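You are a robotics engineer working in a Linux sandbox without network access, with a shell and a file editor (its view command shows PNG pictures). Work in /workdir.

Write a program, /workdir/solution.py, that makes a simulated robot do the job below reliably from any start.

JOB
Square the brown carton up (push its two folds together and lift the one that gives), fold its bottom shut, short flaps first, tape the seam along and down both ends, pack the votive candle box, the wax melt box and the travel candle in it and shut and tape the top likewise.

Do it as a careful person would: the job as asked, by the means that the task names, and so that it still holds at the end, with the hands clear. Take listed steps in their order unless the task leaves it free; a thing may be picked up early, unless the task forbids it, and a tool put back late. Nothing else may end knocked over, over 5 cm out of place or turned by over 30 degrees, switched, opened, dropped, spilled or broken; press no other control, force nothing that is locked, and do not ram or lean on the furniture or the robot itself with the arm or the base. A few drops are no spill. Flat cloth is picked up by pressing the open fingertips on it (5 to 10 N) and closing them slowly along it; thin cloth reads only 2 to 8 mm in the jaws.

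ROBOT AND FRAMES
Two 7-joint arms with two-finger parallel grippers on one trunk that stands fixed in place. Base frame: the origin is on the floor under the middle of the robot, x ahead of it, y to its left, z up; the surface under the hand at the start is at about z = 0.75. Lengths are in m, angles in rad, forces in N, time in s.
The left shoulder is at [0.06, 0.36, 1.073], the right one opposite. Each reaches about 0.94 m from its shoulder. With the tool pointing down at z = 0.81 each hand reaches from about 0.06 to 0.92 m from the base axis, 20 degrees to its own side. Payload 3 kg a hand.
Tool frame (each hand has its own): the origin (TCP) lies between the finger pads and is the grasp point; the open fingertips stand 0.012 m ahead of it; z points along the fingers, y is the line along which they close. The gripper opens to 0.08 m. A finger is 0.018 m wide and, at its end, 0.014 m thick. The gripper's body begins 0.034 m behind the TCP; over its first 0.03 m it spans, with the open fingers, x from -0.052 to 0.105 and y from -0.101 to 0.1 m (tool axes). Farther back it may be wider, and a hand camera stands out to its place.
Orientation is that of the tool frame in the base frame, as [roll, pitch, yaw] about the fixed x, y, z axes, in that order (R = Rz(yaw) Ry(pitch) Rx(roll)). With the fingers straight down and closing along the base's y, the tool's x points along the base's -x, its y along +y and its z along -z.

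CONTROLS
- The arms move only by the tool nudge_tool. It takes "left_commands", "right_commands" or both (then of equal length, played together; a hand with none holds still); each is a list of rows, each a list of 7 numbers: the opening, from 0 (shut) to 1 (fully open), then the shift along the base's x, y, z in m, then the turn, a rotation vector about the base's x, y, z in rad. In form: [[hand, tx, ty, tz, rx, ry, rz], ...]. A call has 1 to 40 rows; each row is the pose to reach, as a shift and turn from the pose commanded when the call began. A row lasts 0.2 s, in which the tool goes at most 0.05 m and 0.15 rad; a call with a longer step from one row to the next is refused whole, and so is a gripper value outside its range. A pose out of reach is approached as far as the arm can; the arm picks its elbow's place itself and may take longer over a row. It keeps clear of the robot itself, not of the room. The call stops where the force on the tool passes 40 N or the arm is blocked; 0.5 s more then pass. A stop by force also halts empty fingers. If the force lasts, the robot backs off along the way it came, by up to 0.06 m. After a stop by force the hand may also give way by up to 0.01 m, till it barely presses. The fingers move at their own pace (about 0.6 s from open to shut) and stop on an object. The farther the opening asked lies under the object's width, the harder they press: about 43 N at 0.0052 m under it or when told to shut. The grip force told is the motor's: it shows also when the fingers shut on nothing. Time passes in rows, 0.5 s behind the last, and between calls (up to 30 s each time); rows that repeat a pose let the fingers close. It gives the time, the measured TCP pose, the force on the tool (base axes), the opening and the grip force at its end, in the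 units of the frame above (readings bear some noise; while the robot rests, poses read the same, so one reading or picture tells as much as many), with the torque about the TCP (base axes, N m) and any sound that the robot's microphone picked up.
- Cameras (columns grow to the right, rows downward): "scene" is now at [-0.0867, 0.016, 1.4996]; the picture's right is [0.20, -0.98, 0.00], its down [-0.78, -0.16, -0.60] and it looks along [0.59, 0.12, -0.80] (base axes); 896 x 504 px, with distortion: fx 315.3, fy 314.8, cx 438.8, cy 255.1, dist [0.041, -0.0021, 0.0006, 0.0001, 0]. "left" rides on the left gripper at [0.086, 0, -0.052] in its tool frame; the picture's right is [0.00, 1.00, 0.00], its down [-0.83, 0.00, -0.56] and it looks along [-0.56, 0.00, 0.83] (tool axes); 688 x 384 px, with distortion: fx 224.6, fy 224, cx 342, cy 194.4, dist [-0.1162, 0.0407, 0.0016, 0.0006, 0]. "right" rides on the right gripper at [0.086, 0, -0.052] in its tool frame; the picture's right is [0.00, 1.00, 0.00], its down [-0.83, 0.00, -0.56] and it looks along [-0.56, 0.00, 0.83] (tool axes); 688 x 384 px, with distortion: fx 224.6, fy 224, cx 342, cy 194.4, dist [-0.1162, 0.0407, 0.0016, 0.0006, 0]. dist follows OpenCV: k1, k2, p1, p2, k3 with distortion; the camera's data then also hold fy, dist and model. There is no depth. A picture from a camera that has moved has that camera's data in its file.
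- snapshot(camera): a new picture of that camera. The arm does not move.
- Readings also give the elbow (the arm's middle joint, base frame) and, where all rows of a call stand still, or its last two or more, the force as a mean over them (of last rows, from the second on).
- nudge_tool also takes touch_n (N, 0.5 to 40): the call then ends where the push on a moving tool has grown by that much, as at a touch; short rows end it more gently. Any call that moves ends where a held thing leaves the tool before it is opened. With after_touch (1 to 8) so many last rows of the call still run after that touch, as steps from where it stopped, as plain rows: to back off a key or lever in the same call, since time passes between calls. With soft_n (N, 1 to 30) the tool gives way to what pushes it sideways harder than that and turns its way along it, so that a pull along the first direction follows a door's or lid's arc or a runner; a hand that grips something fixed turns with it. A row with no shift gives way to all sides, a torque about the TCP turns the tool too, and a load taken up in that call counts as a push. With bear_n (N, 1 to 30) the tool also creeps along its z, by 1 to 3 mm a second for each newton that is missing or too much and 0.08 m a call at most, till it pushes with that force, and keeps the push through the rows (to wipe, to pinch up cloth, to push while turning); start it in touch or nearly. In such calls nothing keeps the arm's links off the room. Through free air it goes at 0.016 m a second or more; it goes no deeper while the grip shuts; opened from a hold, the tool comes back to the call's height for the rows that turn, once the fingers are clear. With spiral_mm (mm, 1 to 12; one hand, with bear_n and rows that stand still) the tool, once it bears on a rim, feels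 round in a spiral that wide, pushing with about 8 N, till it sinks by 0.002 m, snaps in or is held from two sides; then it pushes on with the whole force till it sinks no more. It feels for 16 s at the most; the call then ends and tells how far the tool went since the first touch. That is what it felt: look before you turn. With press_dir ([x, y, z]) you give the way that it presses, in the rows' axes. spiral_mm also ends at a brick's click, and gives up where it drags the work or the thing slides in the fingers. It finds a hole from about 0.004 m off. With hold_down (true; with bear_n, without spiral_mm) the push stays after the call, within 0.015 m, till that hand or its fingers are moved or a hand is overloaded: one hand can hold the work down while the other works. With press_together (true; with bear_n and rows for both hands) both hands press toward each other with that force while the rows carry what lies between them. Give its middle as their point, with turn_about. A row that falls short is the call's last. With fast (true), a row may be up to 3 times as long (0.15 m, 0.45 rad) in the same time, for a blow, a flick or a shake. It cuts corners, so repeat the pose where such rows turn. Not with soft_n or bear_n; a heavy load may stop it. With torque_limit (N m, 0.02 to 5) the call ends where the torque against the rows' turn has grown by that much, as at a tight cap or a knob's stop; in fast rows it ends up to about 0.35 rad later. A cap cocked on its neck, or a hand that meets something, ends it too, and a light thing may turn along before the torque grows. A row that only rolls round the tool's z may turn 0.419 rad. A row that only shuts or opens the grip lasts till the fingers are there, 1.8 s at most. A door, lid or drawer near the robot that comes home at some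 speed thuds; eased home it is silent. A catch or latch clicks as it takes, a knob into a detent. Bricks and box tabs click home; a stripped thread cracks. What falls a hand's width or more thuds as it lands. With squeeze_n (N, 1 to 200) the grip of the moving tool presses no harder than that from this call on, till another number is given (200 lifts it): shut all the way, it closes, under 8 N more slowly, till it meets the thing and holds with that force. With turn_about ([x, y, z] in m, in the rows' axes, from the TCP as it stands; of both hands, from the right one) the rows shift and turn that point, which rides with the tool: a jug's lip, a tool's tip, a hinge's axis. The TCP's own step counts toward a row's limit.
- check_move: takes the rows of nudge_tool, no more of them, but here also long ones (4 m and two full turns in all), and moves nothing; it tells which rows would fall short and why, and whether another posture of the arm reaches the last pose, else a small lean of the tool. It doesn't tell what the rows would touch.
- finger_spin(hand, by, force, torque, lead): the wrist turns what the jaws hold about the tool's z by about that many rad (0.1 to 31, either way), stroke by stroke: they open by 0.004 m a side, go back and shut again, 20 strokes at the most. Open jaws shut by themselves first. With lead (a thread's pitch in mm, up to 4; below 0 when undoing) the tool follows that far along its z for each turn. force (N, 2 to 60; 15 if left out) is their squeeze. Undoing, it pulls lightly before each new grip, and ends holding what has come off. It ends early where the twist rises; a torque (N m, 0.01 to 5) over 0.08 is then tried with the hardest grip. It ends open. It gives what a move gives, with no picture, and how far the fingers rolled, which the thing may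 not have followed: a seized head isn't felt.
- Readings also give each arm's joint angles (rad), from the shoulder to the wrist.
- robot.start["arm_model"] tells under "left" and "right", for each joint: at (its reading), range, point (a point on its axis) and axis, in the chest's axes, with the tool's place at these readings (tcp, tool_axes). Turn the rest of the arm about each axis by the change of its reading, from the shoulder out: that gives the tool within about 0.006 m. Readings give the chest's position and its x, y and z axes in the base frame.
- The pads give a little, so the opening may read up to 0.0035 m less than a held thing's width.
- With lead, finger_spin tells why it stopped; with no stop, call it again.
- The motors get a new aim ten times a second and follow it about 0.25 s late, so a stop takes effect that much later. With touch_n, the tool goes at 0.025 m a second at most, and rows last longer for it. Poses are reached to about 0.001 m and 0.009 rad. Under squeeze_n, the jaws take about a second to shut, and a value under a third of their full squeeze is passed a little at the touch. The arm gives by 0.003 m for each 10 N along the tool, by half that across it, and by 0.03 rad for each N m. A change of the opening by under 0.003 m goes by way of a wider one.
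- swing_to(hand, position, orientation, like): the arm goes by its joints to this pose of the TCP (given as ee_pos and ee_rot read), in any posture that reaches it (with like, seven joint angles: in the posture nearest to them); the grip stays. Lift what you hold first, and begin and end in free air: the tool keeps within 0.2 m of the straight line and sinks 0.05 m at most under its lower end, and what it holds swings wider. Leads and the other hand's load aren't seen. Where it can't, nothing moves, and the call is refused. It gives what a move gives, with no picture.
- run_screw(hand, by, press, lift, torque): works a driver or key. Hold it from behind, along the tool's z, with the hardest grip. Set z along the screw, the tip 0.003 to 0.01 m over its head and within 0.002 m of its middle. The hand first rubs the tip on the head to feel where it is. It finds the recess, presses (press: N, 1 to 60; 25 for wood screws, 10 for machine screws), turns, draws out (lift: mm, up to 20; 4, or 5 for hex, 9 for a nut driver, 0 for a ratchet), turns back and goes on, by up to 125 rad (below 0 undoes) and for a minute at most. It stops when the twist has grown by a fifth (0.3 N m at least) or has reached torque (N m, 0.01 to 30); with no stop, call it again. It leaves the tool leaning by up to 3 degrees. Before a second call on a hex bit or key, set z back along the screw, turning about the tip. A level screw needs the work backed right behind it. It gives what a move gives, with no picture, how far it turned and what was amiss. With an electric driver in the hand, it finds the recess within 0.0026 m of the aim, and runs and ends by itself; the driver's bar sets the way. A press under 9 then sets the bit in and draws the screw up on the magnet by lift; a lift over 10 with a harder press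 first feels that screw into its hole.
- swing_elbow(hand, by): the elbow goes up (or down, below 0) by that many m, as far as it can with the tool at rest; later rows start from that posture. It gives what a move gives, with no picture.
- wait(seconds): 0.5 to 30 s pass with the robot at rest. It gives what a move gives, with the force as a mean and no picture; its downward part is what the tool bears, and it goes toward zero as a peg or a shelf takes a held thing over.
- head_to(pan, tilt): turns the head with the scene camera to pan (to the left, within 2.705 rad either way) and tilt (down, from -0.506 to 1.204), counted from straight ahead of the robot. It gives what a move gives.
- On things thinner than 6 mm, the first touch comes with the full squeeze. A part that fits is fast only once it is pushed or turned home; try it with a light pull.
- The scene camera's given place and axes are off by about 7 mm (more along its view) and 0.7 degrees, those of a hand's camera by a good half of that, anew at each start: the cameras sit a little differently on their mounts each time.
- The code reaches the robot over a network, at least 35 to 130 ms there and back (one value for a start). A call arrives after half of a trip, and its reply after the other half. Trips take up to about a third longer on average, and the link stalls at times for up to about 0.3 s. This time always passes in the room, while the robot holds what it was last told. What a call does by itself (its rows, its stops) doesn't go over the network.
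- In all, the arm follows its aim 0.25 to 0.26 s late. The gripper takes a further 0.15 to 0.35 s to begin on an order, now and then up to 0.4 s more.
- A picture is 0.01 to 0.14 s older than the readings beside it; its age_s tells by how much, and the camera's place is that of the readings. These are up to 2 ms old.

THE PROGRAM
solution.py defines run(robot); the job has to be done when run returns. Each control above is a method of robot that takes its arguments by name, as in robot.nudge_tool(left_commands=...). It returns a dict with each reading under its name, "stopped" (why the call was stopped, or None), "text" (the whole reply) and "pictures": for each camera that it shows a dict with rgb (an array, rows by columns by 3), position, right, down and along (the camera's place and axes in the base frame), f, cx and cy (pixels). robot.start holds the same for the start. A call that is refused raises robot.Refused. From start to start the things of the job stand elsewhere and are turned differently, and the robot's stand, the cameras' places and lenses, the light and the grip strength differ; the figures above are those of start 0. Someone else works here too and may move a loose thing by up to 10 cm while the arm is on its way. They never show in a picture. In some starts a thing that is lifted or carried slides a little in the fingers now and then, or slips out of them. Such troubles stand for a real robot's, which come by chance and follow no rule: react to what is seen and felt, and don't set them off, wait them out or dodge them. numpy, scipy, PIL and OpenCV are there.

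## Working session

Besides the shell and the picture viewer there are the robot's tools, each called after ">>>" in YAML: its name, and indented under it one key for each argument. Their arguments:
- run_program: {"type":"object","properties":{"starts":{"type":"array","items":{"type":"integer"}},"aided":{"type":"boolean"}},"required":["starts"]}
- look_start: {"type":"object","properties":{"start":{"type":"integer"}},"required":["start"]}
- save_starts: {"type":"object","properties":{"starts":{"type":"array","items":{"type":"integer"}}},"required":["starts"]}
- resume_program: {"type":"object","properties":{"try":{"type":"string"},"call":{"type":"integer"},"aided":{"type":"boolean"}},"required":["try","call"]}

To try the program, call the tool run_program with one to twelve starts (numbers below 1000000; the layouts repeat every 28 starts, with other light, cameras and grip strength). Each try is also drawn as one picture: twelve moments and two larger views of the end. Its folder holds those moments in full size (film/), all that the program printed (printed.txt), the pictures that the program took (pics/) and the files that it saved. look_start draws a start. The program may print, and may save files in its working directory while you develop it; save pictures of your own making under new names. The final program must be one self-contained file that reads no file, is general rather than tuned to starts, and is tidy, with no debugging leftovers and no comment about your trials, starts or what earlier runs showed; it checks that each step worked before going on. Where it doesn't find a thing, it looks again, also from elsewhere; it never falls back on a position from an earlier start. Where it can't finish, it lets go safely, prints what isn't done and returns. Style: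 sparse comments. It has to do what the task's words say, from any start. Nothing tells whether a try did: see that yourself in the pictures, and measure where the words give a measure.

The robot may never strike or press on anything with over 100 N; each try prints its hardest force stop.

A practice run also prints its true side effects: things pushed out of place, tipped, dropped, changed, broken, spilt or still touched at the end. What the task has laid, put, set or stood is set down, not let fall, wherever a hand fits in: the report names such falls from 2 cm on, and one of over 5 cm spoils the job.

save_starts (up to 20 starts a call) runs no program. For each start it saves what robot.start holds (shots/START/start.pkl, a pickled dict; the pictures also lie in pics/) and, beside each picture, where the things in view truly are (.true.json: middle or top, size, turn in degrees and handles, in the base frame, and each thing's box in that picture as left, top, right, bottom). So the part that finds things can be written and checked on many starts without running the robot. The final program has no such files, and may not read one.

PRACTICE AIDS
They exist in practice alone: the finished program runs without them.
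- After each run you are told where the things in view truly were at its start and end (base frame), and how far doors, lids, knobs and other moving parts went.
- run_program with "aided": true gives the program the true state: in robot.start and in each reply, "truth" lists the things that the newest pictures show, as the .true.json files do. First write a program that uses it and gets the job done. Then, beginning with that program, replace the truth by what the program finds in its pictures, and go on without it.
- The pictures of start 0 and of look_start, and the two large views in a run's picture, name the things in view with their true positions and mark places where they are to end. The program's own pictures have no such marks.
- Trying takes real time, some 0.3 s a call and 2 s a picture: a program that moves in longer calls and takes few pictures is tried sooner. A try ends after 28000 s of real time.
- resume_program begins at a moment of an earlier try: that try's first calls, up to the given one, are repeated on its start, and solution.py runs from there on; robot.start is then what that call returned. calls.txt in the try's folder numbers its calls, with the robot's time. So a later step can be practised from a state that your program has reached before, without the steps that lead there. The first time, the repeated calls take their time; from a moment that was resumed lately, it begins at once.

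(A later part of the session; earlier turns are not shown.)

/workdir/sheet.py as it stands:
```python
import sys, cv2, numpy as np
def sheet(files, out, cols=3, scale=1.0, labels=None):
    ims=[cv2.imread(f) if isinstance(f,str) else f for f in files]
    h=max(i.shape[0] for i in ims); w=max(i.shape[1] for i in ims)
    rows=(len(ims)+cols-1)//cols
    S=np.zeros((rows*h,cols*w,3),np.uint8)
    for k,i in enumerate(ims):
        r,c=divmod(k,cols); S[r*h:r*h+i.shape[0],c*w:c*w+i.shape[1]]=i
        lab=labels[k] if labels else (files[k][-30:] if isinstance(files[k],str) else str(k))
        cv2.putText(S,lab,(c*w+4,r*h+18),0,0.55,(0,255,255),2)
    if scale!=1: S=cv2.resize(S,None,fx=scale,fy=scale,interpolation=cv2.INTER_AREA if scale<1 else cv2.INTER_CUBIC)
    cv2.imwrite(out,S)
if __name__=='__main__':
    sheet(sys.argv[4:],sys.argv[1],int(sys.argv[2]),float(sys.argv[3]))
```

View /workdir/v/a.png

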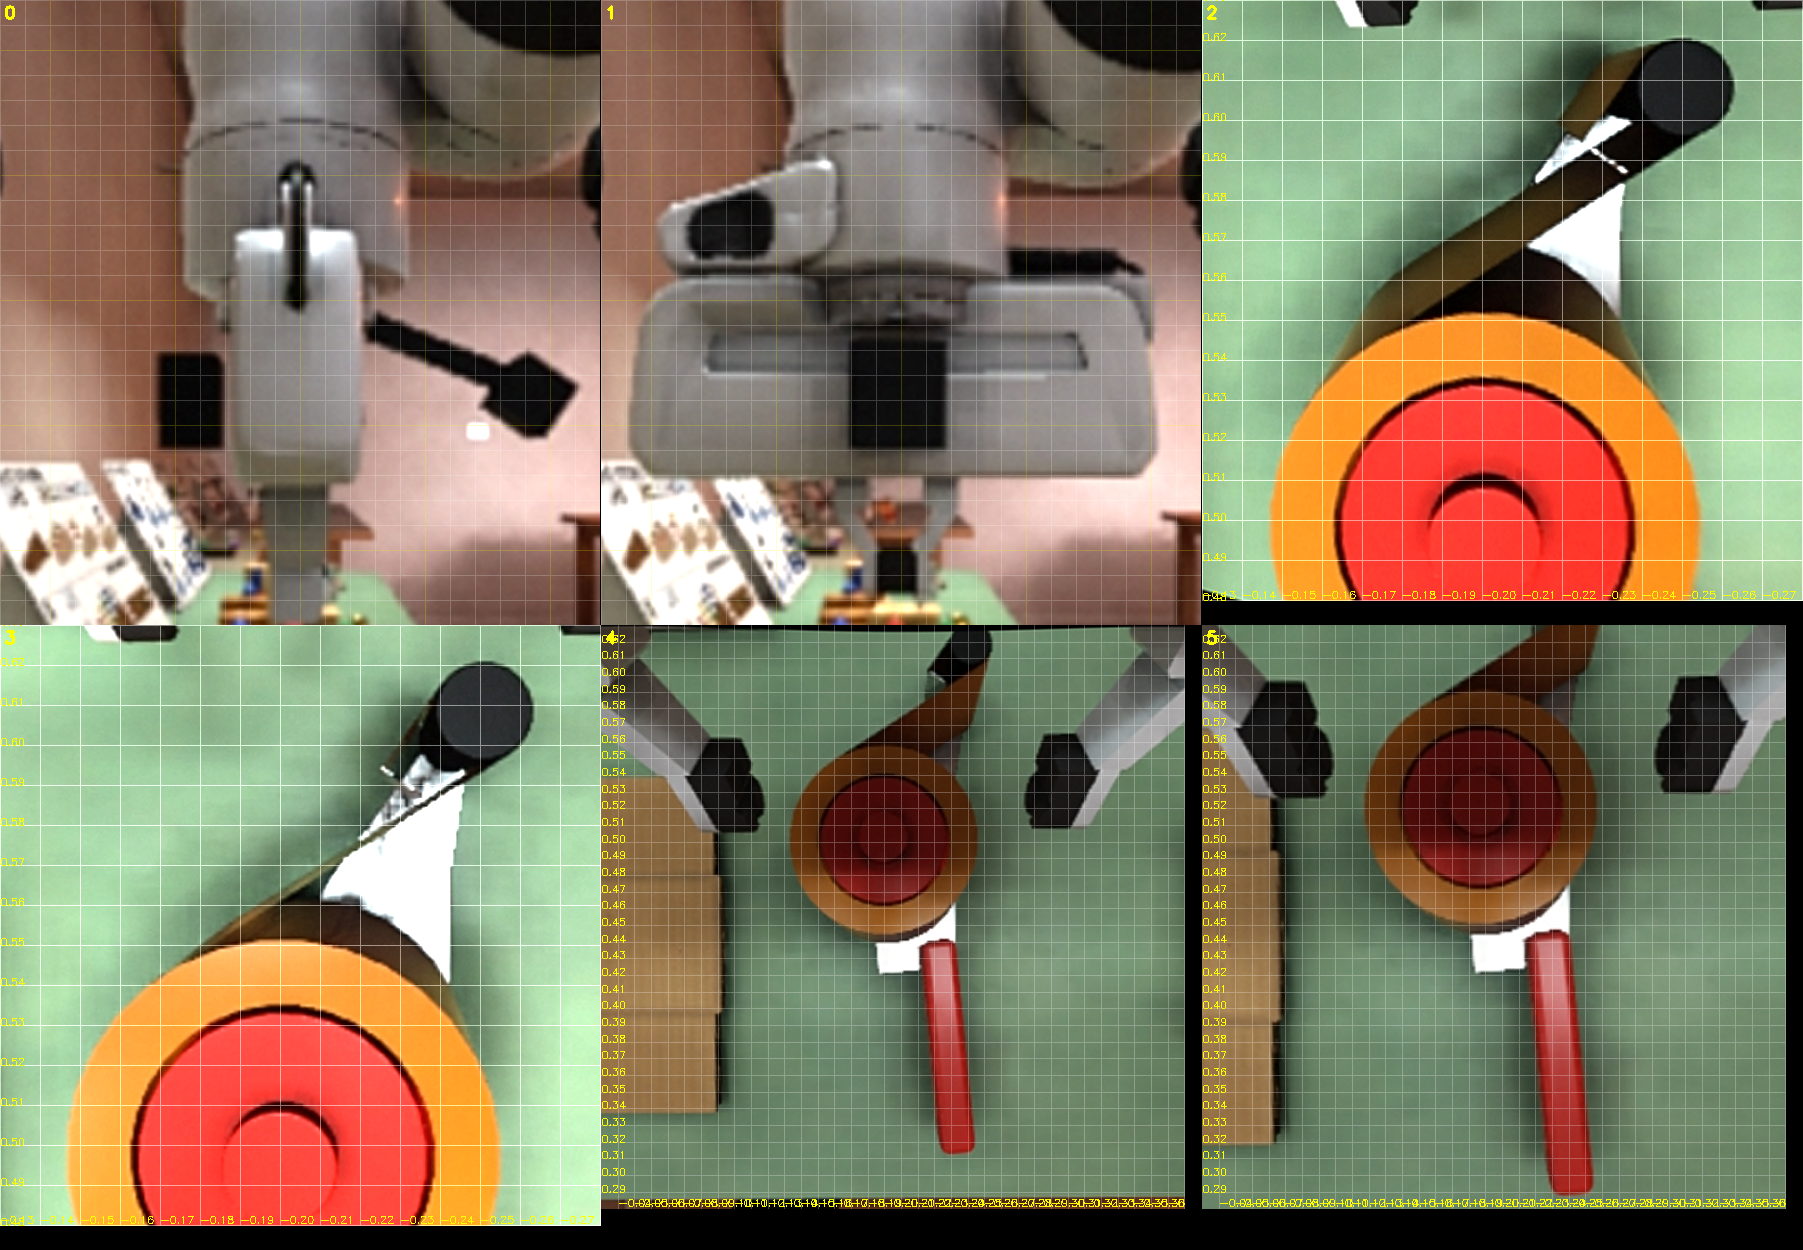

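```bash
cd /workdir; cat > lib1.py <<'E'
import numpy as np, cv2
from scipy.spatial.transform import Rotation as Rot
np.set_printoptions(precision=4,suppress=True,linewidth=160)
D=np.pi/180
def Rv(w): return Rot.from_rotvec(np.array(w,float)).as_matrix()
def Rz(a): return Rv([0,0,a])
def Ry(a): return Rv([0,a,0])
def Rx(a): return Rv([a,0,0])
def logR(R): return Rot.from_matrix(R).as_rotvec()
DOWN=np.diag([-1.,1,-1])
X,Y,Z=np.eye(3)
def V(*a): return np.array(a,float)
def unit(v):
    v=np.asarray(v,float); return v/np.linalg.norm(v)
def aim(z,x):
    z=unit(z); x=unit(np.asarray(x,float)-z*(z@np.asarray(x,float))); return np.array([x,np.cross(z,x),z]).T
def tip(p,R): return np.asarray(p,float)-0.012*R[:,2]
class Bot:
    def __init__(s,robot):
        s.r=robot; s.last=robot.start; s.n=0
        s.p={};s.R={};s.g={}
        for h in('left','right'):
            s.sync(h); s.g[h]=min(1,s.last[h+'_grip_width']/0.08)
            if s.last[h+'_grip_force']>5: s.g[h]=0
    def pos(s,h): return np.array(s.last[h+'_ee_pos'])
    def rot(s,h): return Rot.from_euler('xyz',s.last[h+'_ee_rot']).as_matrix()
    def F(s,h): return np.array(s.last[h+'_contact_force'])
    def sync(s,h):
        s.p[h]=s.pos(h); s.R[h]=s.rot(h)
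    def path(s,left=None,right=None,step=0.04,turn=0.13,**kw):
        P={h:w for h,w in(('left',left),('right',right)) if w is not None}
        cur={h:(s.p[h],s.R[h],s.g[h]) for h in P}; rows={h:[] for h in P}
        for k in range(max(len(w) for w in P.values())):
            nx={}; n=1
            for h,w in P.items():
                q=list(w[min(k,len(w)-1)])+[None]*3
                nx[h]=tuple(cur[h][i] if q[i] is None else (np.array(q[i],float) if i<2 else q[i]) for i in range(3))
                n=max(n,np.linalg.norm(nx[h][0]-cur[h][0])/step,np.linalg.norm(logR(nx[h][1]@cur[h][1].T))/turn)
            n=int(np.ceil(n-1e-6))
            for h in P:
                a,b=cur[h],nx[h]; w=logR(b[1]@a[1].T)
                rows[h]+=[(a[0]+(b[0]-a[0])*i/n,Rv(w*i/n)@a[1],b[2]) for i in range(1,n+1)]
            cur=nx
        N=len(next(iter(rows.values())))
        for i in range(0,N,40):
            cmd={h+'_commands':[[float(g),*map(float,p-s.p[h]),*map(float,logR(R@s.R[h].T))] for p,R,g in rows[h][i:i+40]] for h in P}
            s.last=s.r.nudge_tool(**cmd,**kw); bad=False
            for h in P:
                s.p[h],s.R[h],s.g[h]=rows[h][i:i+40][-1]
                e=np.linalg.norm(s.pos(h)-s.p[h]); a=np.linalg.norm(logR(s.rot(h)@s.R[h].T))
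                if s.last['stopped'] or e>0.012 or a>0.1 or 'bear_n' in kw:
                    print('  STOP',h,s.last['stopped'],round(e,4),round(a,3),s.pos(h),s.F(h)); s.sync(h); bad=True
            extra=[l for l in s.last['text'].split('\n') if l.split(':')[0].split('_')[0] not in('t','left','right','chest position','chest axes','head pan, tilt') and 'joints allow' not in l]
            if extra: print('  TEXT',extra)
            if bad: break
        return s.last
    def move(s,h,p=None,R=None,g=None,**kw): return s.path(**{h:[(p,R,g)]},**kw)
    def cam_pose(s,pos,target,up=(0,0,-1)):
        a=unit(np.array(target)-np.array(pos)); r=unit(np.cross(a,up)); d=np.cross(a,r)
        C=np.array([[0,1,0],[-0.8267,0,-0.5625],[-0.5625,0,0.8267]]).T
        R=Rot.from_matrix(np.array([r,d,a]).T@C.T).as_matrix()
        return np.array(pos)-R@np.array([0.086,0,-0.052]),R
    def snap(s,cam='scene',tag=''):
        r=s.r.snapshot(camera=cam); s.last=r; s.n+=1
        cv2.imwrite(f'x{s.n:02d}_{cam}_{tag}.png',r['pictures'][cam]['rgb'][:,:,::-1]); return r['pictures'][cam]
    def T(s): return {t['name']:t for t in s.last.get('truth',[])}
    def say(s,tag=''):
        T=s.T(); o=[]
        for n,t in T.items():
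            if n=='brown carton': o.append(f"carton {t['centre']} yaw {t['yaw']} tilt {t['tilt']}")
            elif 'now' in t: o.append(''.join(w[0] if i or w!='back' else 'K' for i,w in enumerate(n.split()[2:]))+f":{t['now']:.0f}")
        print(tag,f"t={s.last['t']}",'FL',s.F('left'),'FR',s.F('right'),' '.join(sorted(o)))
E
cat lib1.py > solution.py; cat >> solution.py <<'E'
def run(robot):
    b=Bot(robot)
    x=0.44; yl=0.26; yr=-0.08
    RL=aim([0,-np.sin(42*D),-np.cos(42*D)],[0,-1,0])
    RR=aim([0,np.sin(5*D),-np.cos(5*D)],[0,-1,0])
    pl=tip([x,yl+0.02,0.759],RL); pr=tip([x,yr-0.022,0.753],RR)
    b.path(left=[(pl+[0,0,0.15],RL,0.7)],right=[(pr+[0,0,0.15],RR,0.7)])
    print(b.last['text'])
    b.path(left=[(pl+[0,0,0.03],),(pl,)],right=[(pr+[0,0,0.03],),(pr,)],step=0.02)
    b.snap('scene'); b.say('down')
    b.move('left',pl+[0,-0.016,0],step=0.005)
    b.say('left in')
    b.move('right',pr+[0,0.04,0],touch_n=6,step=0.002)
    b.say('touch'); b.snap('left'); b.say()
    p0=b.p['right'].copy()
    for a in (5,10,20,30,45,60,75,90):
        b.move('right',p0+[0,0.14*(1-np.cos(a*D)),0.14*np.sin(a*D)],step=0.005)
        if a in(20,60,90): b.snap('scene')
        b.say(f'arc {a}')
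    b.move('right',b.p['right']+[0,-0.06,0],step=0.01)
    b.snap('scene'); b.say('released')
    b.last=robot.wait(seconds=5); b.snap('scene'); b.say('5s')
E
```

```text
(no output)
```

>>> run_program:
  starts: [9]
  aided: true

```text
start 9: the program crashed; ended at 6 s after 3 calls; force stops 1, the hardest at 40 N; side effects: pa votives is still touched; picture: runs/005_start9/film.png
truly, at the start (base frame, m): brown carton middle [0.44, 0.16, 0.752], turned -90.0 degrees; votive candle box middle [0.43, 0.395, 0.77], turned 58.0 degrees; brown carton inside top [0.398, 0.16, 0.823], turned -90.0 degrees; wax melt box middle [0.338, 0.453, 0.764], turned 93.0 degrees; travel candle middle [0.626, 0.402, 0.77], turned 110.0 degrees; brown carton back wall middle [0.44, 0.02, 0.761], turned to 178.0 degrees (shut 90.0, open 0.0); brown carton back top flap middle [0.524, 0.02, 0.761], turned to 0.0 degrees (shut 90.0, open 0.0); brown carton front top flap middle [0.524, 0.16, 0.752], turned to 0.0 degrees (shut 90.0, open 0.0); brown carton left wall middle [0.44, 0.19, 0.758], turned to 2.0 degrees (shut 90.0, open 0.0); brown carton left top flap middle [0.52, 0.19, 0.758], turned to 0.0 degrees (shut 90.0, open 0.0); brown carton back bottom flap middle [0.356, 0.02, 0.761], turned to 0.0 degrees (shut 90.0, open 0.0); brown carton front bottom flap middle [0.356, 0.16, 0.752], turned to 0.0 degrees (shut 90.0, open 0.0); brown carton left bottom flap middle [0.36, 0.19, 0.758], turned to 0.0 degrees (shut 90.0, open 0.0); carton leaflet middle [0.769, 0.09, 0.883], turned -90.0 degrees; red tape gun middle [0.459, -0.213, 0.779], turned 5.0 degrees
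truly, at the end (base frame, m): brown carton middle [0.44, 0.16, 0.752], turned -90.0 degrees; votive candle box middle [0.43, 0.396, 0.77], turned 58.0 degrees; brown carton inside top [0.398, 0.16, 0.823], turned -90.0 degrees; wax melt box middle [0.338, 0.453, 0.764], turned 93.0 degrees; travel candle middle [0.626, 0.402, 0.77], turned 110.0 degrees; brown carton right wall middle [0.44, -0.01, 0.754], turned to 2.0 degrees (shut 90.0, open 0.0); brown carton left wall middle [0.44, 0.19, 0.758], turned to 2.0 degrees (shut 90.0, open 0.0); red tape gun middle [0.459, -0.213, 0.779], turned 5.0 degrees; brown carton back wall middle [0.44, 0.02, 0.761], turned to 178.0 degrees (shut 90.0, open 0.0); brown carton right bottom flap middle [0.36, -0.01, 0.754], turned to -0.0 degrees (shut 90.0, open 0.0); brown carton left bottom flap middle [0.36, 0.19, 0.758], turned to 0.0 degrees (shut 90.0, open 0.0); brown carton left top flap middle [0.52, 0.19, 0.758], turned to 0.0 degrees (shut 90.0, open 0.0); brown carton back bottom flap middle [0.356, 0.02, 0.761], turned to 0.0 degrees (shut 90.0, open 0.0); brown carton back top flap middle [0.524, 0.02, 0.761], turned to 0.0 degrees (shut 90.0, open 0.0); brown carton front bottom flap middle [0.356, 0.16, 0.752], turned to 0.0 degrees (shut 90.0, open 0.0); brown carton front top flap middle [0.524, 0.16, 0.752], turned to 0.0 degrees (shut 90.0, open 0.0)
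truly, parts that move: brown carton back wall turns from 90 (shut) to 0 (open) degrees: 178 at the start, 178 to 178 on the way, 178 at the end; brown carton back top flap turns from 90 (shut) to 0 (open) degrees: 0 at the start, 0 to 0 on the way, 0 at the end; brown carton front top flap turns from 90 (shut) to 0 (open) degrees: 0 at the start, 0 to 0 on the way, 0 at the end; brown carton left wall turns from 90 (shut) to 0 (open) degrees: 2 at the start, 2 to 2 on the way, 2 at the end; brown carton left top flap turns from 90 (shut) to 0 (open) degrees: 0 at the start, 0 to 0 on the way, 0 at the end; brown carton back bottom flap turns from 90 (shut) to 0 (open) degrees: 0 at the start, 0 to 0 on the way, 0 at the end; brown carton front bottom flap turns from 90 (shut) to 0 (open) degrees: 0 at the start, 0 to 0 on the way, 0 at the end; brown carton left bottom flap turns from 90 (shut) to 0 (open) degrees: 0 at the start, 0 to 0 on the way, 0 at the end
t: 3.4
left_ee_pos: [0.4394, 0.288, 0.9186]
left_ee_rot: [3.136, -0.731, -1.565]
left_contact_force: [-0.2, 0.3, 0.2]
left_torque: [-0.02, 0.0, -0.04]
left_grip_width: 0.056
left_grip_force: 0.1
left_joint angles: [-0.077, -0.115, 0.021, 2.693, 0.998, 0.918, 0.744]
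left_elbow: [0.1057, 0.3605, 1.3924]
right_ee_pos: [0.4405, -0.1036, 0.9158]
right_ee_rot: [-3.138, 0.087, -1.569]
right_contact_force: [0.5, -0.9, -1.0]
right_torque: [0.0, 0.01, 0.0]
right_grip_width: 0.0559
right_grip_force: 0.0
right_joint angles: [0.559, -0.016, 0.024, 2.564, 0.138, 0.546, -1.105]
right_elbow: [0.1234, -0.3159, 1.3888]
left joints allow a turn about the tool's z of: [4.363, -1.222]
right joints allow a turn about the tool's z of: [3.142, -2.443]
chest position: [-0.0, 0.0001, 1.0729]
chest axes: [[1.0, 0.0, 0.0], [0.0, 1.0, -0.0001], [0.0, 0.0001, 1.0]]
head pan, tilt: [0.389, 0.86]
  STOP left stopped in row 8 (left hand): the force on the tool passed its limit at 40 N (the readings are from after the stop); the commanded pose is now the measured one 0.0227 0.011 [0.4391 0.2892 0.7906] [ 0.2  0.3 -0.5]
  STOP right stopped in row 8 (left hand): the force on the tool passed its limit at 40 N (the readings are from after the stop); the commanded pose is now the measured one 0.0197 0.004 [ 0.4404 -0.1029  0.7846] [ 0.3  0.1 -1.1]
  TEXT ['stops so far: 1, the hardest at 40 N', 'stopped in row 8 (left hand): the force on the tool passed its limit at 40 N (the readings are from after the stop); the commanded pose is now the measured one']
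Traceback (most recent call last):
  File "solution.py", line 82, in run
    b.snap('scene'); b.say('down')
                     ~~~~~^^^^^^^^
  File "solution.py", line 72, in say
    print(tag,f"t={s.last['t']}",'FL',s.F('left'),'FR',s.F('right'),' '.join(sorted(o)))
                   ~~~~~~^^^^^
KeyError: 't'
```

```bash
cd /workdir; cat > last.sh <<'E'
#!/bin/bash
cd /workdir; d=$(ls -d runs/* | tail -1); echo $d; cut -c1-${W:-260} $d/printed.txt | tail -${N:-80}
f=$(ls $d/x*.png 2>/dev/null); [ -n "$f" ] && python3 sheet.py v/a.png ${1:-3} ${2:-0.7} $f
E
chmod +x last.sh; ./last.sh
```

```text
runs/005_start9
t: 3.4
left_ee_pos: [0.4394, 0.288, 0.9186]
left_ee_rot: [3.136, -0.731, -1.565]
left_contact_force: [-0.2, 0.3, 0.2]
left_torque: [-0.02, 0.0, -0.04]
left_grip_width: 0.056
left_grip_force: 0.1
left_joint angles: [-0.077, -0.115, 0.021, 2.693, 0.998, 0.918, 0.744]
left_elbow: [0.1057, 0.3605, 1.3924]
right_ee_pos: [0.4405, -0.1036, 0.9158]
right_ee_rot: [-3.138, 0.087, -1.569]
right_contact_force: [0.5, -0.9, -1.0]
right_torque: [0.0, 0.01, 0.0]
right_grip_width: 0.0559
right_grip_force: 0.0
right_joint angles: [0.559, -0.016, 0.024, 2.564, 0.138, 0.546, -1.105]
right_elbow: [0.1234, -0.3159, 1.3888]
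left joints allow a turn about the tool's z of: [4.363, -1.222]
right joints allow a turn about the tool's z of: [3.142, -2.443]
chest position: [-0.0, 0.0001, 1.0729]
chest axes: [[1.0, 0.0, 0.0], [0.0, 1.0, -0.0001], [0.0, 0.0001, 1.0]]
head pan, tilt: [0.389, 0.86]
  STOP left stopped in row 8 (left hand): the force on the tool passed its limit at 40 N (the readings are from after the stop); the commanded pose is now the measured one 0.0227 0.011 [0.4391 0.2892 0.7906] [ 0.2  0.3 -0.5]
  STOP right stopped in row 8 (left hand): the force on the tool passed its limit at 40 N (the readings are from after the stop); the commanded pose is now the measured one 0.0197 0.004 [ 0.4404 -0.1029  0.7846] [ 0.3  0.1 -1.1]
  TEXT ['stops so far: 1, the hardest at 40 N', 'stopped in row 8 (left hand): the force on the tool passed its limit at 40 N (the readings are from after the stop); the commanded pose is now the measured one']
Traceback (most recent call last):
  File "solution.py", line 82, in run
    b.snap('scene'); b.say('down')
                     ~~~~~^^^^^^^^
  File "solution.py", line 72, in say
    print(tag,f"t={s.last['t']}",'FL',s.F('left'),'FR',s.F('right'),' '.join(sorted(o)))
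                   ~~~~~~^^^^^
KeyError: 't'
```

View /workdir/v/a.png

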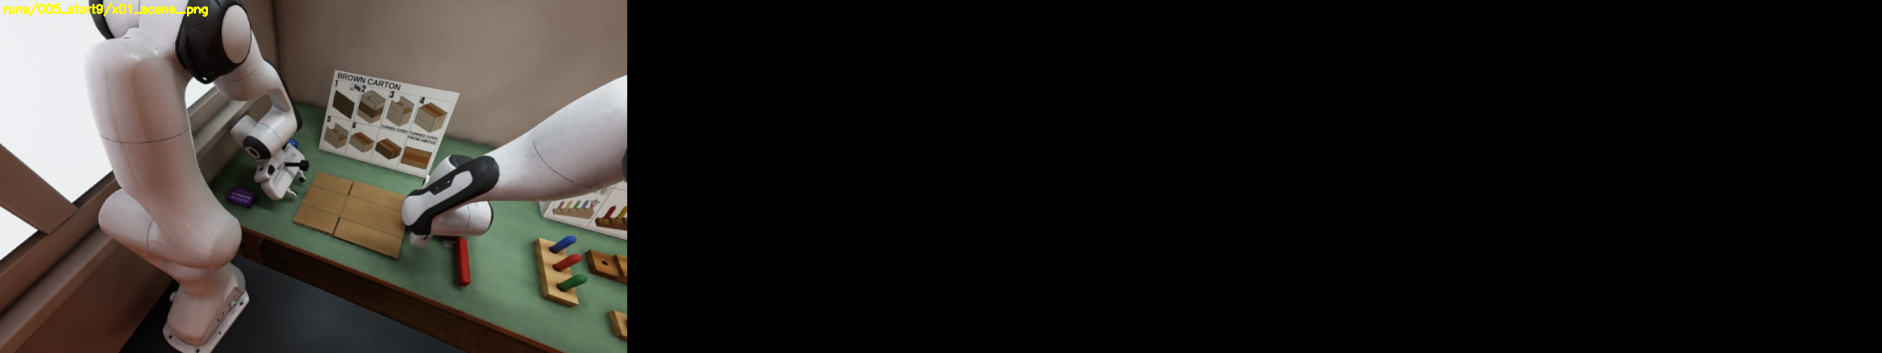

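```bash
cd /workdir; python3 - <<'E'
s=open('lib1.py').read()
s=s.replace("r=s.r.snapshot(camera=cam); s.last=r; s.n+=1","r=s.r.snapshot(camera=cam); s.last={**s.last,**r}; s.n+=1")
s+='''
def carry(b,h,p,yaw,q,yaw2):
    def f(a): return Rz((a+np.pi/2)%np.pi-np.pi/2)@DOWN
    b.path(**{h:[([p[0],p[1],0.88],f(yaw),1),(p,)]},step=0.03)
    b.move(h,g=0,squeeze_n=20)
    b.path(**{h:[(V(*p)+[0,0,0.01],),(V(*q)+[0,0,0.01],f(yaw2)),(V(*q)+[0,0,0.001],)]},step=0.03)
    b.move(h,g=1); b.move(h,V(*q)+[0,0,0.1],squeeze_n=200)
'''
open('lib1.py','w').write(s)
E
cat lib1.py > solution.py; cat >> solution.py <<'E'
def run(robot):
    b=Bot(robot)
    carry(b,'left',[0.43,0.395,0.775],58*D,[0.47,0.52,0.775],0)
    carry(b,'left',[0.338,0.453,0.768],-87*D,[0.33,0.52,0.768],0)
    x=0.44; yl=0.26; yr=-0.08
    RL=aim([0,-np.sin(42*D),-np.cos(42*D)],[0,-1,0])
    RR=aim([0,np.sin(5*D),-np.cos(5*D)],[0,1,0])
    pl=tip([x,yl+0.02,0.759],RL); pr=tip([x,yr-0.018,0.753],RR)
    b.path(left=[(pl+[0,0,0.15],RL,0.7)],right=[(pr+[0,0,0.15],RR,0.7)])
    b.path(left=[(pl+[0,0,0.03],),(pl,)],right=[(pr+[0,0,0.03],),(pr,)],step=0.02)
    b.snap('scene'); b.say('down')
    b.move('left',pl+[0,-0.016,0],step=0.005)
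    b.say('left in')
    b.move('right',pr+[0,0.04,0],touch_n=6,step=0.002)
    b.say('touch'); b.snap('left'); b.say()
    p0=b.p['right'].copy()
    for a in (5,10,20,30,45,60,75,90):
        b.move('right',p0+[0,0.14*(1-np.cos(a*D)),0.14*np.sin(a*D)],step=0.005)
        if a in(20,60,90): b.snap('scene')
        b.say(f'arc {a}')
    b.move('right',b.p['right']+[0,-0.06,0],step=0.01)
    b.snap('scene'); b.say('released')
    b.last=robot.wait(seconds=5); b.snap('scene'); b.say('5s')
E
```

```text
(no output)
```

>>> run_program:
  starts: [9]
  aided: true

```text
start 9: the program ran to its end; ended at 48 s after 31 calls; force stops 1, the hardest at 40 N; side effects: pa carton left is still touched; picture: runs/006_start9/film.png
truly, at the start (base frame, m): brown carton middle [0.44, 0.16, 0.752], turned -90.0 degrees; votive candle box middle [0.43, 0.395, 0.77], turned 58.0 degrees; brown carton inside top [0.398, 0.16, 0.823], turned -90.0 degrees; wax melt box middle [0.338, 0.453, 0.764], turned 93.0 degrees; travel candle middle [0.626, 0.402, 0.77], turned 110.0 degrees; brown carton back wall middle [0.44, 0.02, 0.761], turned to 178.0 degrees (shut 90.0, open 0.0); brown carton back top flap middle [0.524, 0.02, 0.761], turned to 0.0 degrees (shut 90.0, open 0.0); brown carton front top flap middle [0.524, 0.16, 0.752], turned to 0.0 degrees (shut 90.0, open 0.0); brown carton left wall middle [0.44, 0.19, 0.758], turned to 2.0 degrees (shut 90.0, open 0.0); brown carton left top flap middle [0.52, 0.19, 0.758], turned to 0.0 degrees (shut 90.0, open 0.0); brown carton back bottom flap middle [0.356, 0.02, 0.761], turned to 0.0 degrees (shut 90.0, open 0.0); brown carton front bottom flap middle [0.356, 0.16, 0.752], turned to 0.0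 degrees (shut 90.0, open 0.0); brown carton left bottom flap middle [0.36, 0.19, 0.758], turned to 0.0 degrees (shut 90.0, open 0.0); carton leaflet middle [0.769, 0.09, 0.883], turned -90.0 degrees; red tape gun middle [0.459, -0.213, 0.779], turned 5.0 degrees
truly, at the end (base frame, m): votive candle box middle [0.354, 0.454, 0.77], turned 22.0 degrees; brown carton inside top [0.398, 0.168, 0.823], turned -90.0 degrees; wax melt box middle [0.28, 0.446, 0.764], turned 111.0 degrees; travel candle middle [0.626, 0.402, 0.77], turned 110.0 degrees; brown carton left wall middle [0.44, 0.198, 0.758], turned to 2.0 degrees (shut 90.0, open 0.0); brown carton left top flap middle [0.52, 0.198, 0.758], turned to 0.0 degrees (shut 90.0, open 0.0); brown carton left bottom flap middle [0.36, 0.198, 0.758], turned to 0.0 degrees (shut 90.0, open 0.0); brown carton front top flap middle [0.524, 0.168, 0.752], turned to 0.0 degrees (shut 90.0, open 0.0); brown carton front bottom flap middle [0.356, 0.168, 0.752], turned to 0.0 degrees (shut 90.0, open 0.0); brown carton back wall middle [0.441, 0.028, 0.761], turned to 178.0 degrees (shut 90.0, open 0.0); brown carton back bottom flap middle [0.357, 0.028, 0.761], turned to 0.0 degrees (shut 90.0, open 0.0); brown carton back top flap middle [0.524, 0.028, 0.761], turned to 0.0 degrees (shut 90.0, open 0.0); red tape gun middle [0.459, -0.213, 0.779], turned 5.0 degrees; carton leaflet middle [0.769, 0.09, 0.883], turned -90.0 degrees
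truly, parts that move: brown carton back wall turns from 90 (shut) to 0 (open) degrees: 178 at the start, 178 to 178 on the way, 178 at the end; brown carton back top flap turns from 90 (shut) to 0 (open) degrees: 0 at the start, 0 to 0 on the way, 0 at the end; brown carton front top flap turns from 90 (shut) to 0 (open) degrees: 0 at the start, 0 to 0 on the way, 0 at the end; brown carton left wall turns from 90 (shut) to 0 (open) degrees: 2 at the start, 2 to 2 on the way, 2 at the end; brown carton left top flap turns from 90 (shut) to 0 (open) degrees: 0 at the start, 0 to 0 on the way, 0 at the end; brown carton back bottom flap turns from 90 (shut) to 0 (open) degrees: 0 at the start, 0 to 0 on the way, 0 at the end; brown carton front bottom flap turns from 90 (shut) to 0 (open) degrees: 0 at the start, 0 to 0 on the way, 0 at the end; brown carton left bottom flap turns from 90 (shut) to 0 (open) degrees: 0 at the start, 0 to 0 on the way, 0 at the end
s far along as the tool got 0.0214 0.004 [ 0.4398 -0.0804  0.765 ] [ 0.4  0.2 -0.5]
  TEXT ['hardest press of base, trunk or arm so far: 35 N', 'stops so far: 5, the hardest at 40 N', "stopped in row 12 (right hand): the force on the tool changed by as much as was asked; the commanded pose now lies on the row's line, as far along as the tool got"]
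touch t=25.7 FL [-0.8  0.6  2.6] FR [ 0.4  0.2 -0.5] Kbf:0 Ktf:0 Kw:178 carton [0.44, 0.169, 0.752] yaw -90.0 tilt 0 fbf:0 ftf:0 lbf:0 ltf:0 lw:2
 t=25.7 FL [-0.8  0.6  2.6] FR [ 0.4  0.2 -0.5] Kbf:0 Ktf:0 Kw:178 fbf:0 ftf:0 lbf:0 ltf:0 lw:2
  TEXT ['hardest press of base, trunk or arm so far: 35 N', 'stops so far: 5, the hardest at 40 N']
arc 5 t=27.1 FL [0.9 0.2 2.8] FR [ 0.7 -0.1  0.8] Kbf:0 Ktf:0 Kw:178 fbf:0 ftf:0 lbf:0 ltf:0 lw:2
  TEXT ['hardest press of base, trunk or arm so far: 35 N', 'stops so far: 5, the hardest at 40 N']
arc 10 t=28.3 FL [0.1 1.  2.4] FR [-0.5 -0.5 -0.9] Kbf:0 Ktf:0 Kw:178 fbf:0 ftf:0 lbf:0 ltf:0 lw:2
  TEXT ['hardest press of base, trunk or arm so far: 35 N', 'stops so far: 5, the hardest at 40 N']
arc 20 t=29.9 FL [-0.2  0.6  1.5] FR [-0.2  0.8 -0.4] Kbf:0 Ktf:0 Kw:178 fbf:0 ftf:0 lbf:0 ltf:0 lw:2
  TEXT ['hardest press of base, trunk or arm so far: 35 N', 'stops so far: 5, the hardest at 40 N']
arc 30 t=31.6 FL [-0.6  1.4  0.9] FR [ 0.   0.5 -0.8] Kbf:0 Ktf:0 Kw:178 fbf:0 ftf:0 lbf:0 ltf:0 lw:2
  TEXT ['hardest press of base, trunk or arm so far: 35 N', 'stops so far: 5, the hardest at 40 N']
arc 45 t=33.8 FL [1.1 0.5 2.7] FR [-0.2 -0.4  0.6] Kbf:0 Ktf:0 Kw:178 fbf:0 ftf:0 lbf:0 ltf:0 lw:2
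  TEXT ['hardest press of base, trunk or arm so far: 35 N', 'stops so far: 5, the hardest at 40 N']
arc 60 t=36.0 FL [ 0.8 -0.2  1. ] FR [-0.4  0.7  0. ] Kbf:0 Ktf:0 Kw:178 fbf:0 ftf:0 lbf:0 ltf:0 lw:2
  TEXT ['hardest press of base, trunk or arm so far: 35 N', 'stops so far: 5, the hardest at 40 N']
arc 75 t=38.4 FL [-0.2 -0.2  0.3] FR [ 0.3  0.3 -0.1] Kbf:0 Ktf:0 Kw:178 fbf:0 ftf:0 lbf:0 ltf:0 lw:2
  TEXT ['hardest press of base, trunk or arm so far: 35 N', 'stops so far: 5, the hardest at 40 N']
arc 90 t=40.6 FL [-1.1 -0.1  0. ] FR [ 0.3 -0.2  0.1] Kbf:0 Ktf:0 Kw:178 fbf:0 ftf:0 lbf:0 ltf:0 lw:2
  TEXT ['hardest press of base, trunk or arm so far: 35 N', 'stops so far: 5, the hardest at 40 N']
released t=42.5 FL [ 1.2  0.3 -0.9] FR [ 0.  -0.2 -1. ] Kbf:0 Ktf:0 Kw:178 fbf:0 ftf:0 lbf:0 ltf:0 lw:2
5s t=48.3 FL [ 0.   0.1 -1. ] FR [-0.9  0.1  0.6] Kbf:0 Ktf:0 Kw:178 fbf:0 ftf:0 lbf:0 ltf:0 lw:2
```

```bash
/workdir/last.sh
```

```text
runs/006_start9
  STOP left stopped in row 7 (left hand): the arm was blocked; the commanded pose is now the measured one 0.0691 0.507 [0.4481 0.4552 0.786 ] [-0.3  0.3 -0.5]
  TEXT ['the left wrist leant on something, up to 31 N', 'stops so far: 1', 'stopped in row 7 (left hand): the arm was blocked; the commanded pose is now the measured one']
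  TEXT ['the left wrist leant on something, up to 7 N', 'stops so far: 1']
  STOP left stopped in row 2 (left hand): the arm was blocked; the commanded pose is now the measured one 0.1122 0.015 [0.4474 0.455  0.7864] [-0.8  0.1 -0.9]
  TEXT ['the left wrist leant on something, up to 14 N', 'stops so far: 2', 'stopped in row 2 (left hand): the arm was blocked; the commanded pose is now the measured one']
  STOP left stopped in row 3 (left hand): the arm was blocked; the commanded pose is now the measured one 0.1065 1.911 [0.442  0.4547 0.7908] [-0.3  0.5 -0.3]
  TEXT ['the left wrist leant on something, up to 13 N', 'stops so far: 3', 'stopped in row 3 (left hand): the arm was blocked; the commanded pose is now the measured one']
  TEXT ['stops so far: 3']
  STOP left stopped in row 6 (left hand): the arm was blocked (hand on something outside); the commanded pose is now the measured one 0.0692 0.369 [0.3455 0.4552 0.7878] [-0.1 -0.4  0.2]
  TEXT ['the left wrist leant on something, up to 57 N', 'stops so far: 4', 'stopped in row 6 (left hand): the arm was blocked (hand on something outside); the commanded pose is now the measured one']
  TEXT ['the left wrist leant on something, up to 11 N', 'stops so far: 4']
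  STOP left stopped in row 2 (left hand): the force on the tool passed its limit at 40 N (the readings are from after the stop); the commanded pose is now the measured one 0.0936 0.018 [0.3422 0.4614 0.7961] [-2.9  8.2 -3.1]
  TEXT ['the left wrist leant on something, up to 50 N', 'hardest press of base, trunk or arm so far: 35 N', 'stops so far: 5, the hardest at 40 N', 'stopped in row 2 (left hand): the force on the tool passed its limit at 40 N (the readings are from after the 
  TEXT ['the left wrist leant on something, up to 13 N', 'hardest press of base, trunk or arm so far: 35 N', 'stops so far: 5, the hardest at 40 N']
  TEXT ['hardest press of base, trunk or arm so far: 35 N', 'stops so far: 5, the hardest at 40 N']
down t=21.2 FL [-0.6 -0.8  0.1] FR [-0.5  0.  -0.2] Kbf:0 Ktf:0 Kw:178 carton [0.44, 0.16, 0.752] yaw -90.0 tilt 0 fbf:0 ftf:0 lbf:0 ltf:0 lw:2
  TEXT ['hardest press of base, trunk or arm so far: 35 N', 'stops so far: 5, the hardest at 40 N']
left in t=22.7 FL [ 0.7 -0.3 -0.3] FR [-0.3 -0.5 -0.7] Kbf:0 Ktf:0 Kw:178 carton [0.44, 0.16, 0.752] yaw -90.0 tilt 0 fbf:0 ftf:0 lbf:0 ltf:0 lw:2
  STOP right stopped in row 12 (right hand): the force on the tool changed by as much as was asked; the commanded pose now lies on the row's line, as far along as the tool got 0.0214 0.004 [ 0.4398 -0.0804  0.765 ] [ 0.4  0.2 -0.5]
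  TEXT ['hardest press of base, trunk or arm so far: 35 N', 'stops so far: 5, the hardest at 40 N', "stopped in row 12 (right hand): the force on the tool changed by as much as was asked; the commanded pose now lies on the row's line, as far along as the tool 
touch t=25.7 FL [-0.8  0.6  2.6] FR [ 0.4  0.2 -0.5] Kbf:0 Ktf:0 Kw:178 carton [0.44, 0.169, 0.752] yaw -90.0 tilt 0 fbf:0 ftf:0 lbf:0 ltf:0 lw:2
 t=25.7 FL [-0.8  0.6  2.6] FR [ 0.4  0.2 -0.5] Kbf:0 Ktf:0 Kw:178 fbf:0 ftf:0 lbf:0 ltf:0 lw:2
  TEXT ['hardest press of base, trunk or arm so far: 35 N', 'stops so far: 5, the hardest at 40 N']
arc 5 t=27.1 FL [0.9 0.2 2.8] FR [ 0.7 -0.1  0.8] Kbf:0 Ktf:0 Kw:178 fbf:0 ftf:0 lbf:0 ltf:0 lw:2
  TEXT ['hardest press of base, trunk or arm so far: 35 N', 'stops so far: 5, the hardest at 40 N']
arc 10 t=28.3 FL [0.1 1.  2.4] FR [-0.5 -0.5 -0.9] Kbf:0 Ktf:0 Kw:178 fbf:0 ftf:0 lbf:0 ltf:0 lw:2
  TEXT ['hardest press of base, trunk or arm so far: 35 N', 'stops so far: 5, the hardest at 40 N']
arc 20 t=29.9 FL [-0.2  0.6  1.5] FR [-0.2  0.8 -0.4] Kbf:0 Ktf:0 Kw:178 fbf:0 ftf:0 lbf:0 ltf:0 lw:2
  TEXT ['hardest press of base, trunk or arm so far: 35 N', 'stops so far: 5, the hardest at 40 N']
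arc 30 t=31.6 FL [-0.6  1.4  0.9] FR [ 0.   0.5 -0.8] Kbf:0 Ktf:0 Kw:178 fbf:0 ftf:0 lbf:0 ltf:0 lw:2
  TEXT ['hardest press of base, trunk or arm so far: 35 N', 'stops so far: 5, the hardest at 40 N']
arc 45 t=33.8 FL [1.1 0.5 2.7] FR [-0.2 -0.4  0.6] Kbf:0 Ktf:0 Kw:178 fbf:0 ftf:0 lbf:0 ltf:0 lw:2
  TEXT ['hardest press of base, trunk or arm so far: 35 N', 'stops so far: 5, the hardest at 40 N']
arc 60 t=36.0 FL [ 0.8 -0.2  1. ] FR [-0.4  0.7  0. ] Kbf:0 Ktf:0 Kw:178 fbf:0 ftf:0 lbf:0 ltf:0 lw:2
  TEXT ['hardest press of base, trunk or arm so far: 35 N', 'stops so far: 5, the hardest at 40 N']
arc 75 t=38.4 FL [-0.2 -0.2  0.3] FR [ 0.3  0.3 -0.1] Kbf:0 Ktf:0 Kw:178 fbf:0 ftf:0 lbf:0 ltf:0 lw:2
  TEXT ['hardest press of base, trunk or arm so far: 35 N', 'stops so far: 5, the hardest at 40 N']
arc 90 t=40.6 FL [-1.1 -0.1  0. ] FR [ 0.3 -0.2  0.1] Kbf:0 Ktf:0 Kw:178 fbf:0 ftf:0 lbf:0 ltf:0 lw:2
  TEXT ['hardest press of base, trunk or arm so far: 35 N', 'stops so far: 5, the hardest at 40 N']
released t=42.5 FL [ 1.2  0.3 -0.9] FR [ 0.  -0.2 -1. ] Kbf:0 Ktf:0 Kw:178 fbf:0 ftf:0 lbf:0 ltf:0 lw:2
5s t=48.3 FL [ 0.   0.1 -1. ] FR [-0.9  0.1  0.6] Kbf:0 Ktf:0 Kw:178 fbf:0 ftf:0 lbf:0 ltf:0 lw:2
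```

View /workdir/v/a.png

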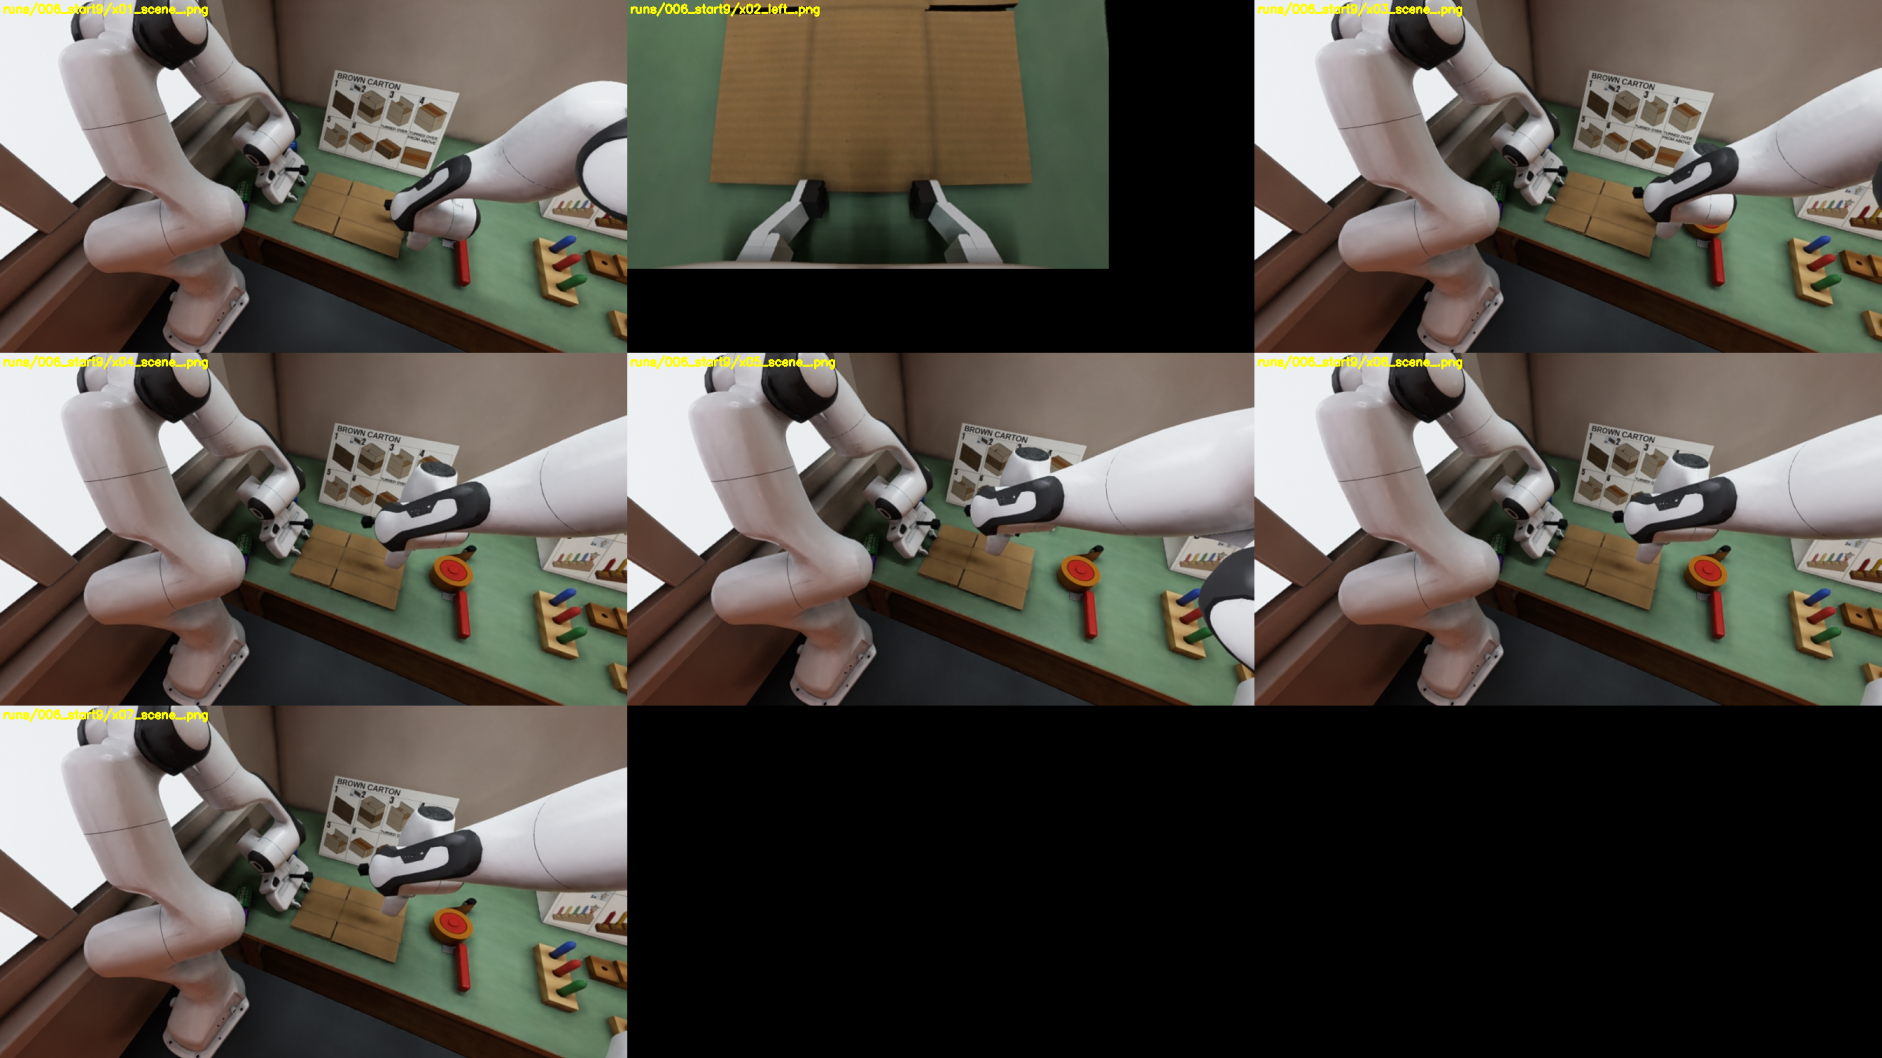

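```bash
cd /workdir; python3 - <<'E'
s=open('lib1.py').read()
a=s.index("                    print('  STOP'"); b=s.index("            if bad: break")
s=s[:a]+'''                    print('  STOP',h,str(s.last['stopped'])[8:75],round(e,3),round(a,2),s.pos(h),s.F(h)); s.sync(h); bad=True
            extra=[l[:150] for l in s.last['text'].split('\\n') if l.split(':')[0].split('_')[0] not in('t','left','right','chest position','chest axes','head pan, tilt','stops so far') and 'joints allow' not in l and 'so far' not in l and not l.startswith('stopped')]
            if extra: print('  TEXT',extra)
'''+s[b:]
s=s.replace("print(tag,f\"t={s.last['t']}\",'FL',s.F('left'),'FR',s.F('right'),' '.join(sorted(o)))","print(tag,'FL',s.F('left'),'FR',s.F('right'),' '.join(sorted(o)))")
s=s.replace("cv2.imwrite(f'x{s.n:02d}_{cam}_{tag}.png',r['pictures'][cam]['rgb'][:,:,::-1]); return r['pictures'][cam]","""c=r['pictures'][cam]; f=f'x{s.n:02d}_{cam}_{tag}'
        cv2.imwrite(f+'.png',c['rgb'][:,:,::-1]); import json
        json.dump({k:(v.tolist() if hasattr(v,'tolist') else v) for k,v in c.items() if k!='rgb'},open(f+'.json','w')); return c""")
s+='''
def still(b,h='left',n=3):
    b.last=b.r.wait(seconds=0.6)
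'''
open('lib1.py','w').write(s)
E
cat lib1.py > solution.py; cat >> solution.py <<'E'
def run(robot):
    b=Bot(robot)
    b.move('left',[0.45,0.25,1.05],Rz(90*D)@Ry(-0.4)@DOWN); b.snap('left')
    b.move('left',[0.45,0.25,0.88]); b.snap('left')
    x=0.44; yl=0.26; yr=-0.08
    RL=aim([0,0,-1],[0,-1,0])
    RR=aim([0,0,-1],[0,1,0])
    pl=tip([x,yl+0.016,0.7515],RL); pr=tip([x,yr-0.018,0.7515],RR)
    b.path(left=[(pl+[0,0,0.1],RL,0.7)],right=[(pr+[0,0,0.15],RR,0.7)])
    b.path(left=[(pl+[0,0,0.03],),(pl,)],right=[(pr+[0,0,0.03],),(pr,)],step=0.02)
    b.snap('scene'); b.say('down')
    b.move('left',pl+[0,-0.006,0],step=0.005)
    b.move('right',pr+[0,0.04,0],touch_n=6,step=0.002)
    b.say('touch')
    for i in range(6):
        b.move('right',b.p['right']+[0,0.001,0]); still(b); b.say(f"in {b.pos('right')} {b.pos('left')}")
        if b.F('right')[1]<-9: break
    p0=b.p['right'].copy()
    for a in (2,5,10,20,30,45):
        b.move('right',p0+[0,0.14*(1-np.cos(a*D)),0.14*np.sin(a*D)],step=0.003); still(b)
        if a in(10,45): b.snap('scene')
        b.say(f'arc {a}')
    b.move('right',b.p['right']+[0,-0.06,0],step=0.01)
    b.snap('scene'); b.say('released')
E
```

```text
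(no output)
```

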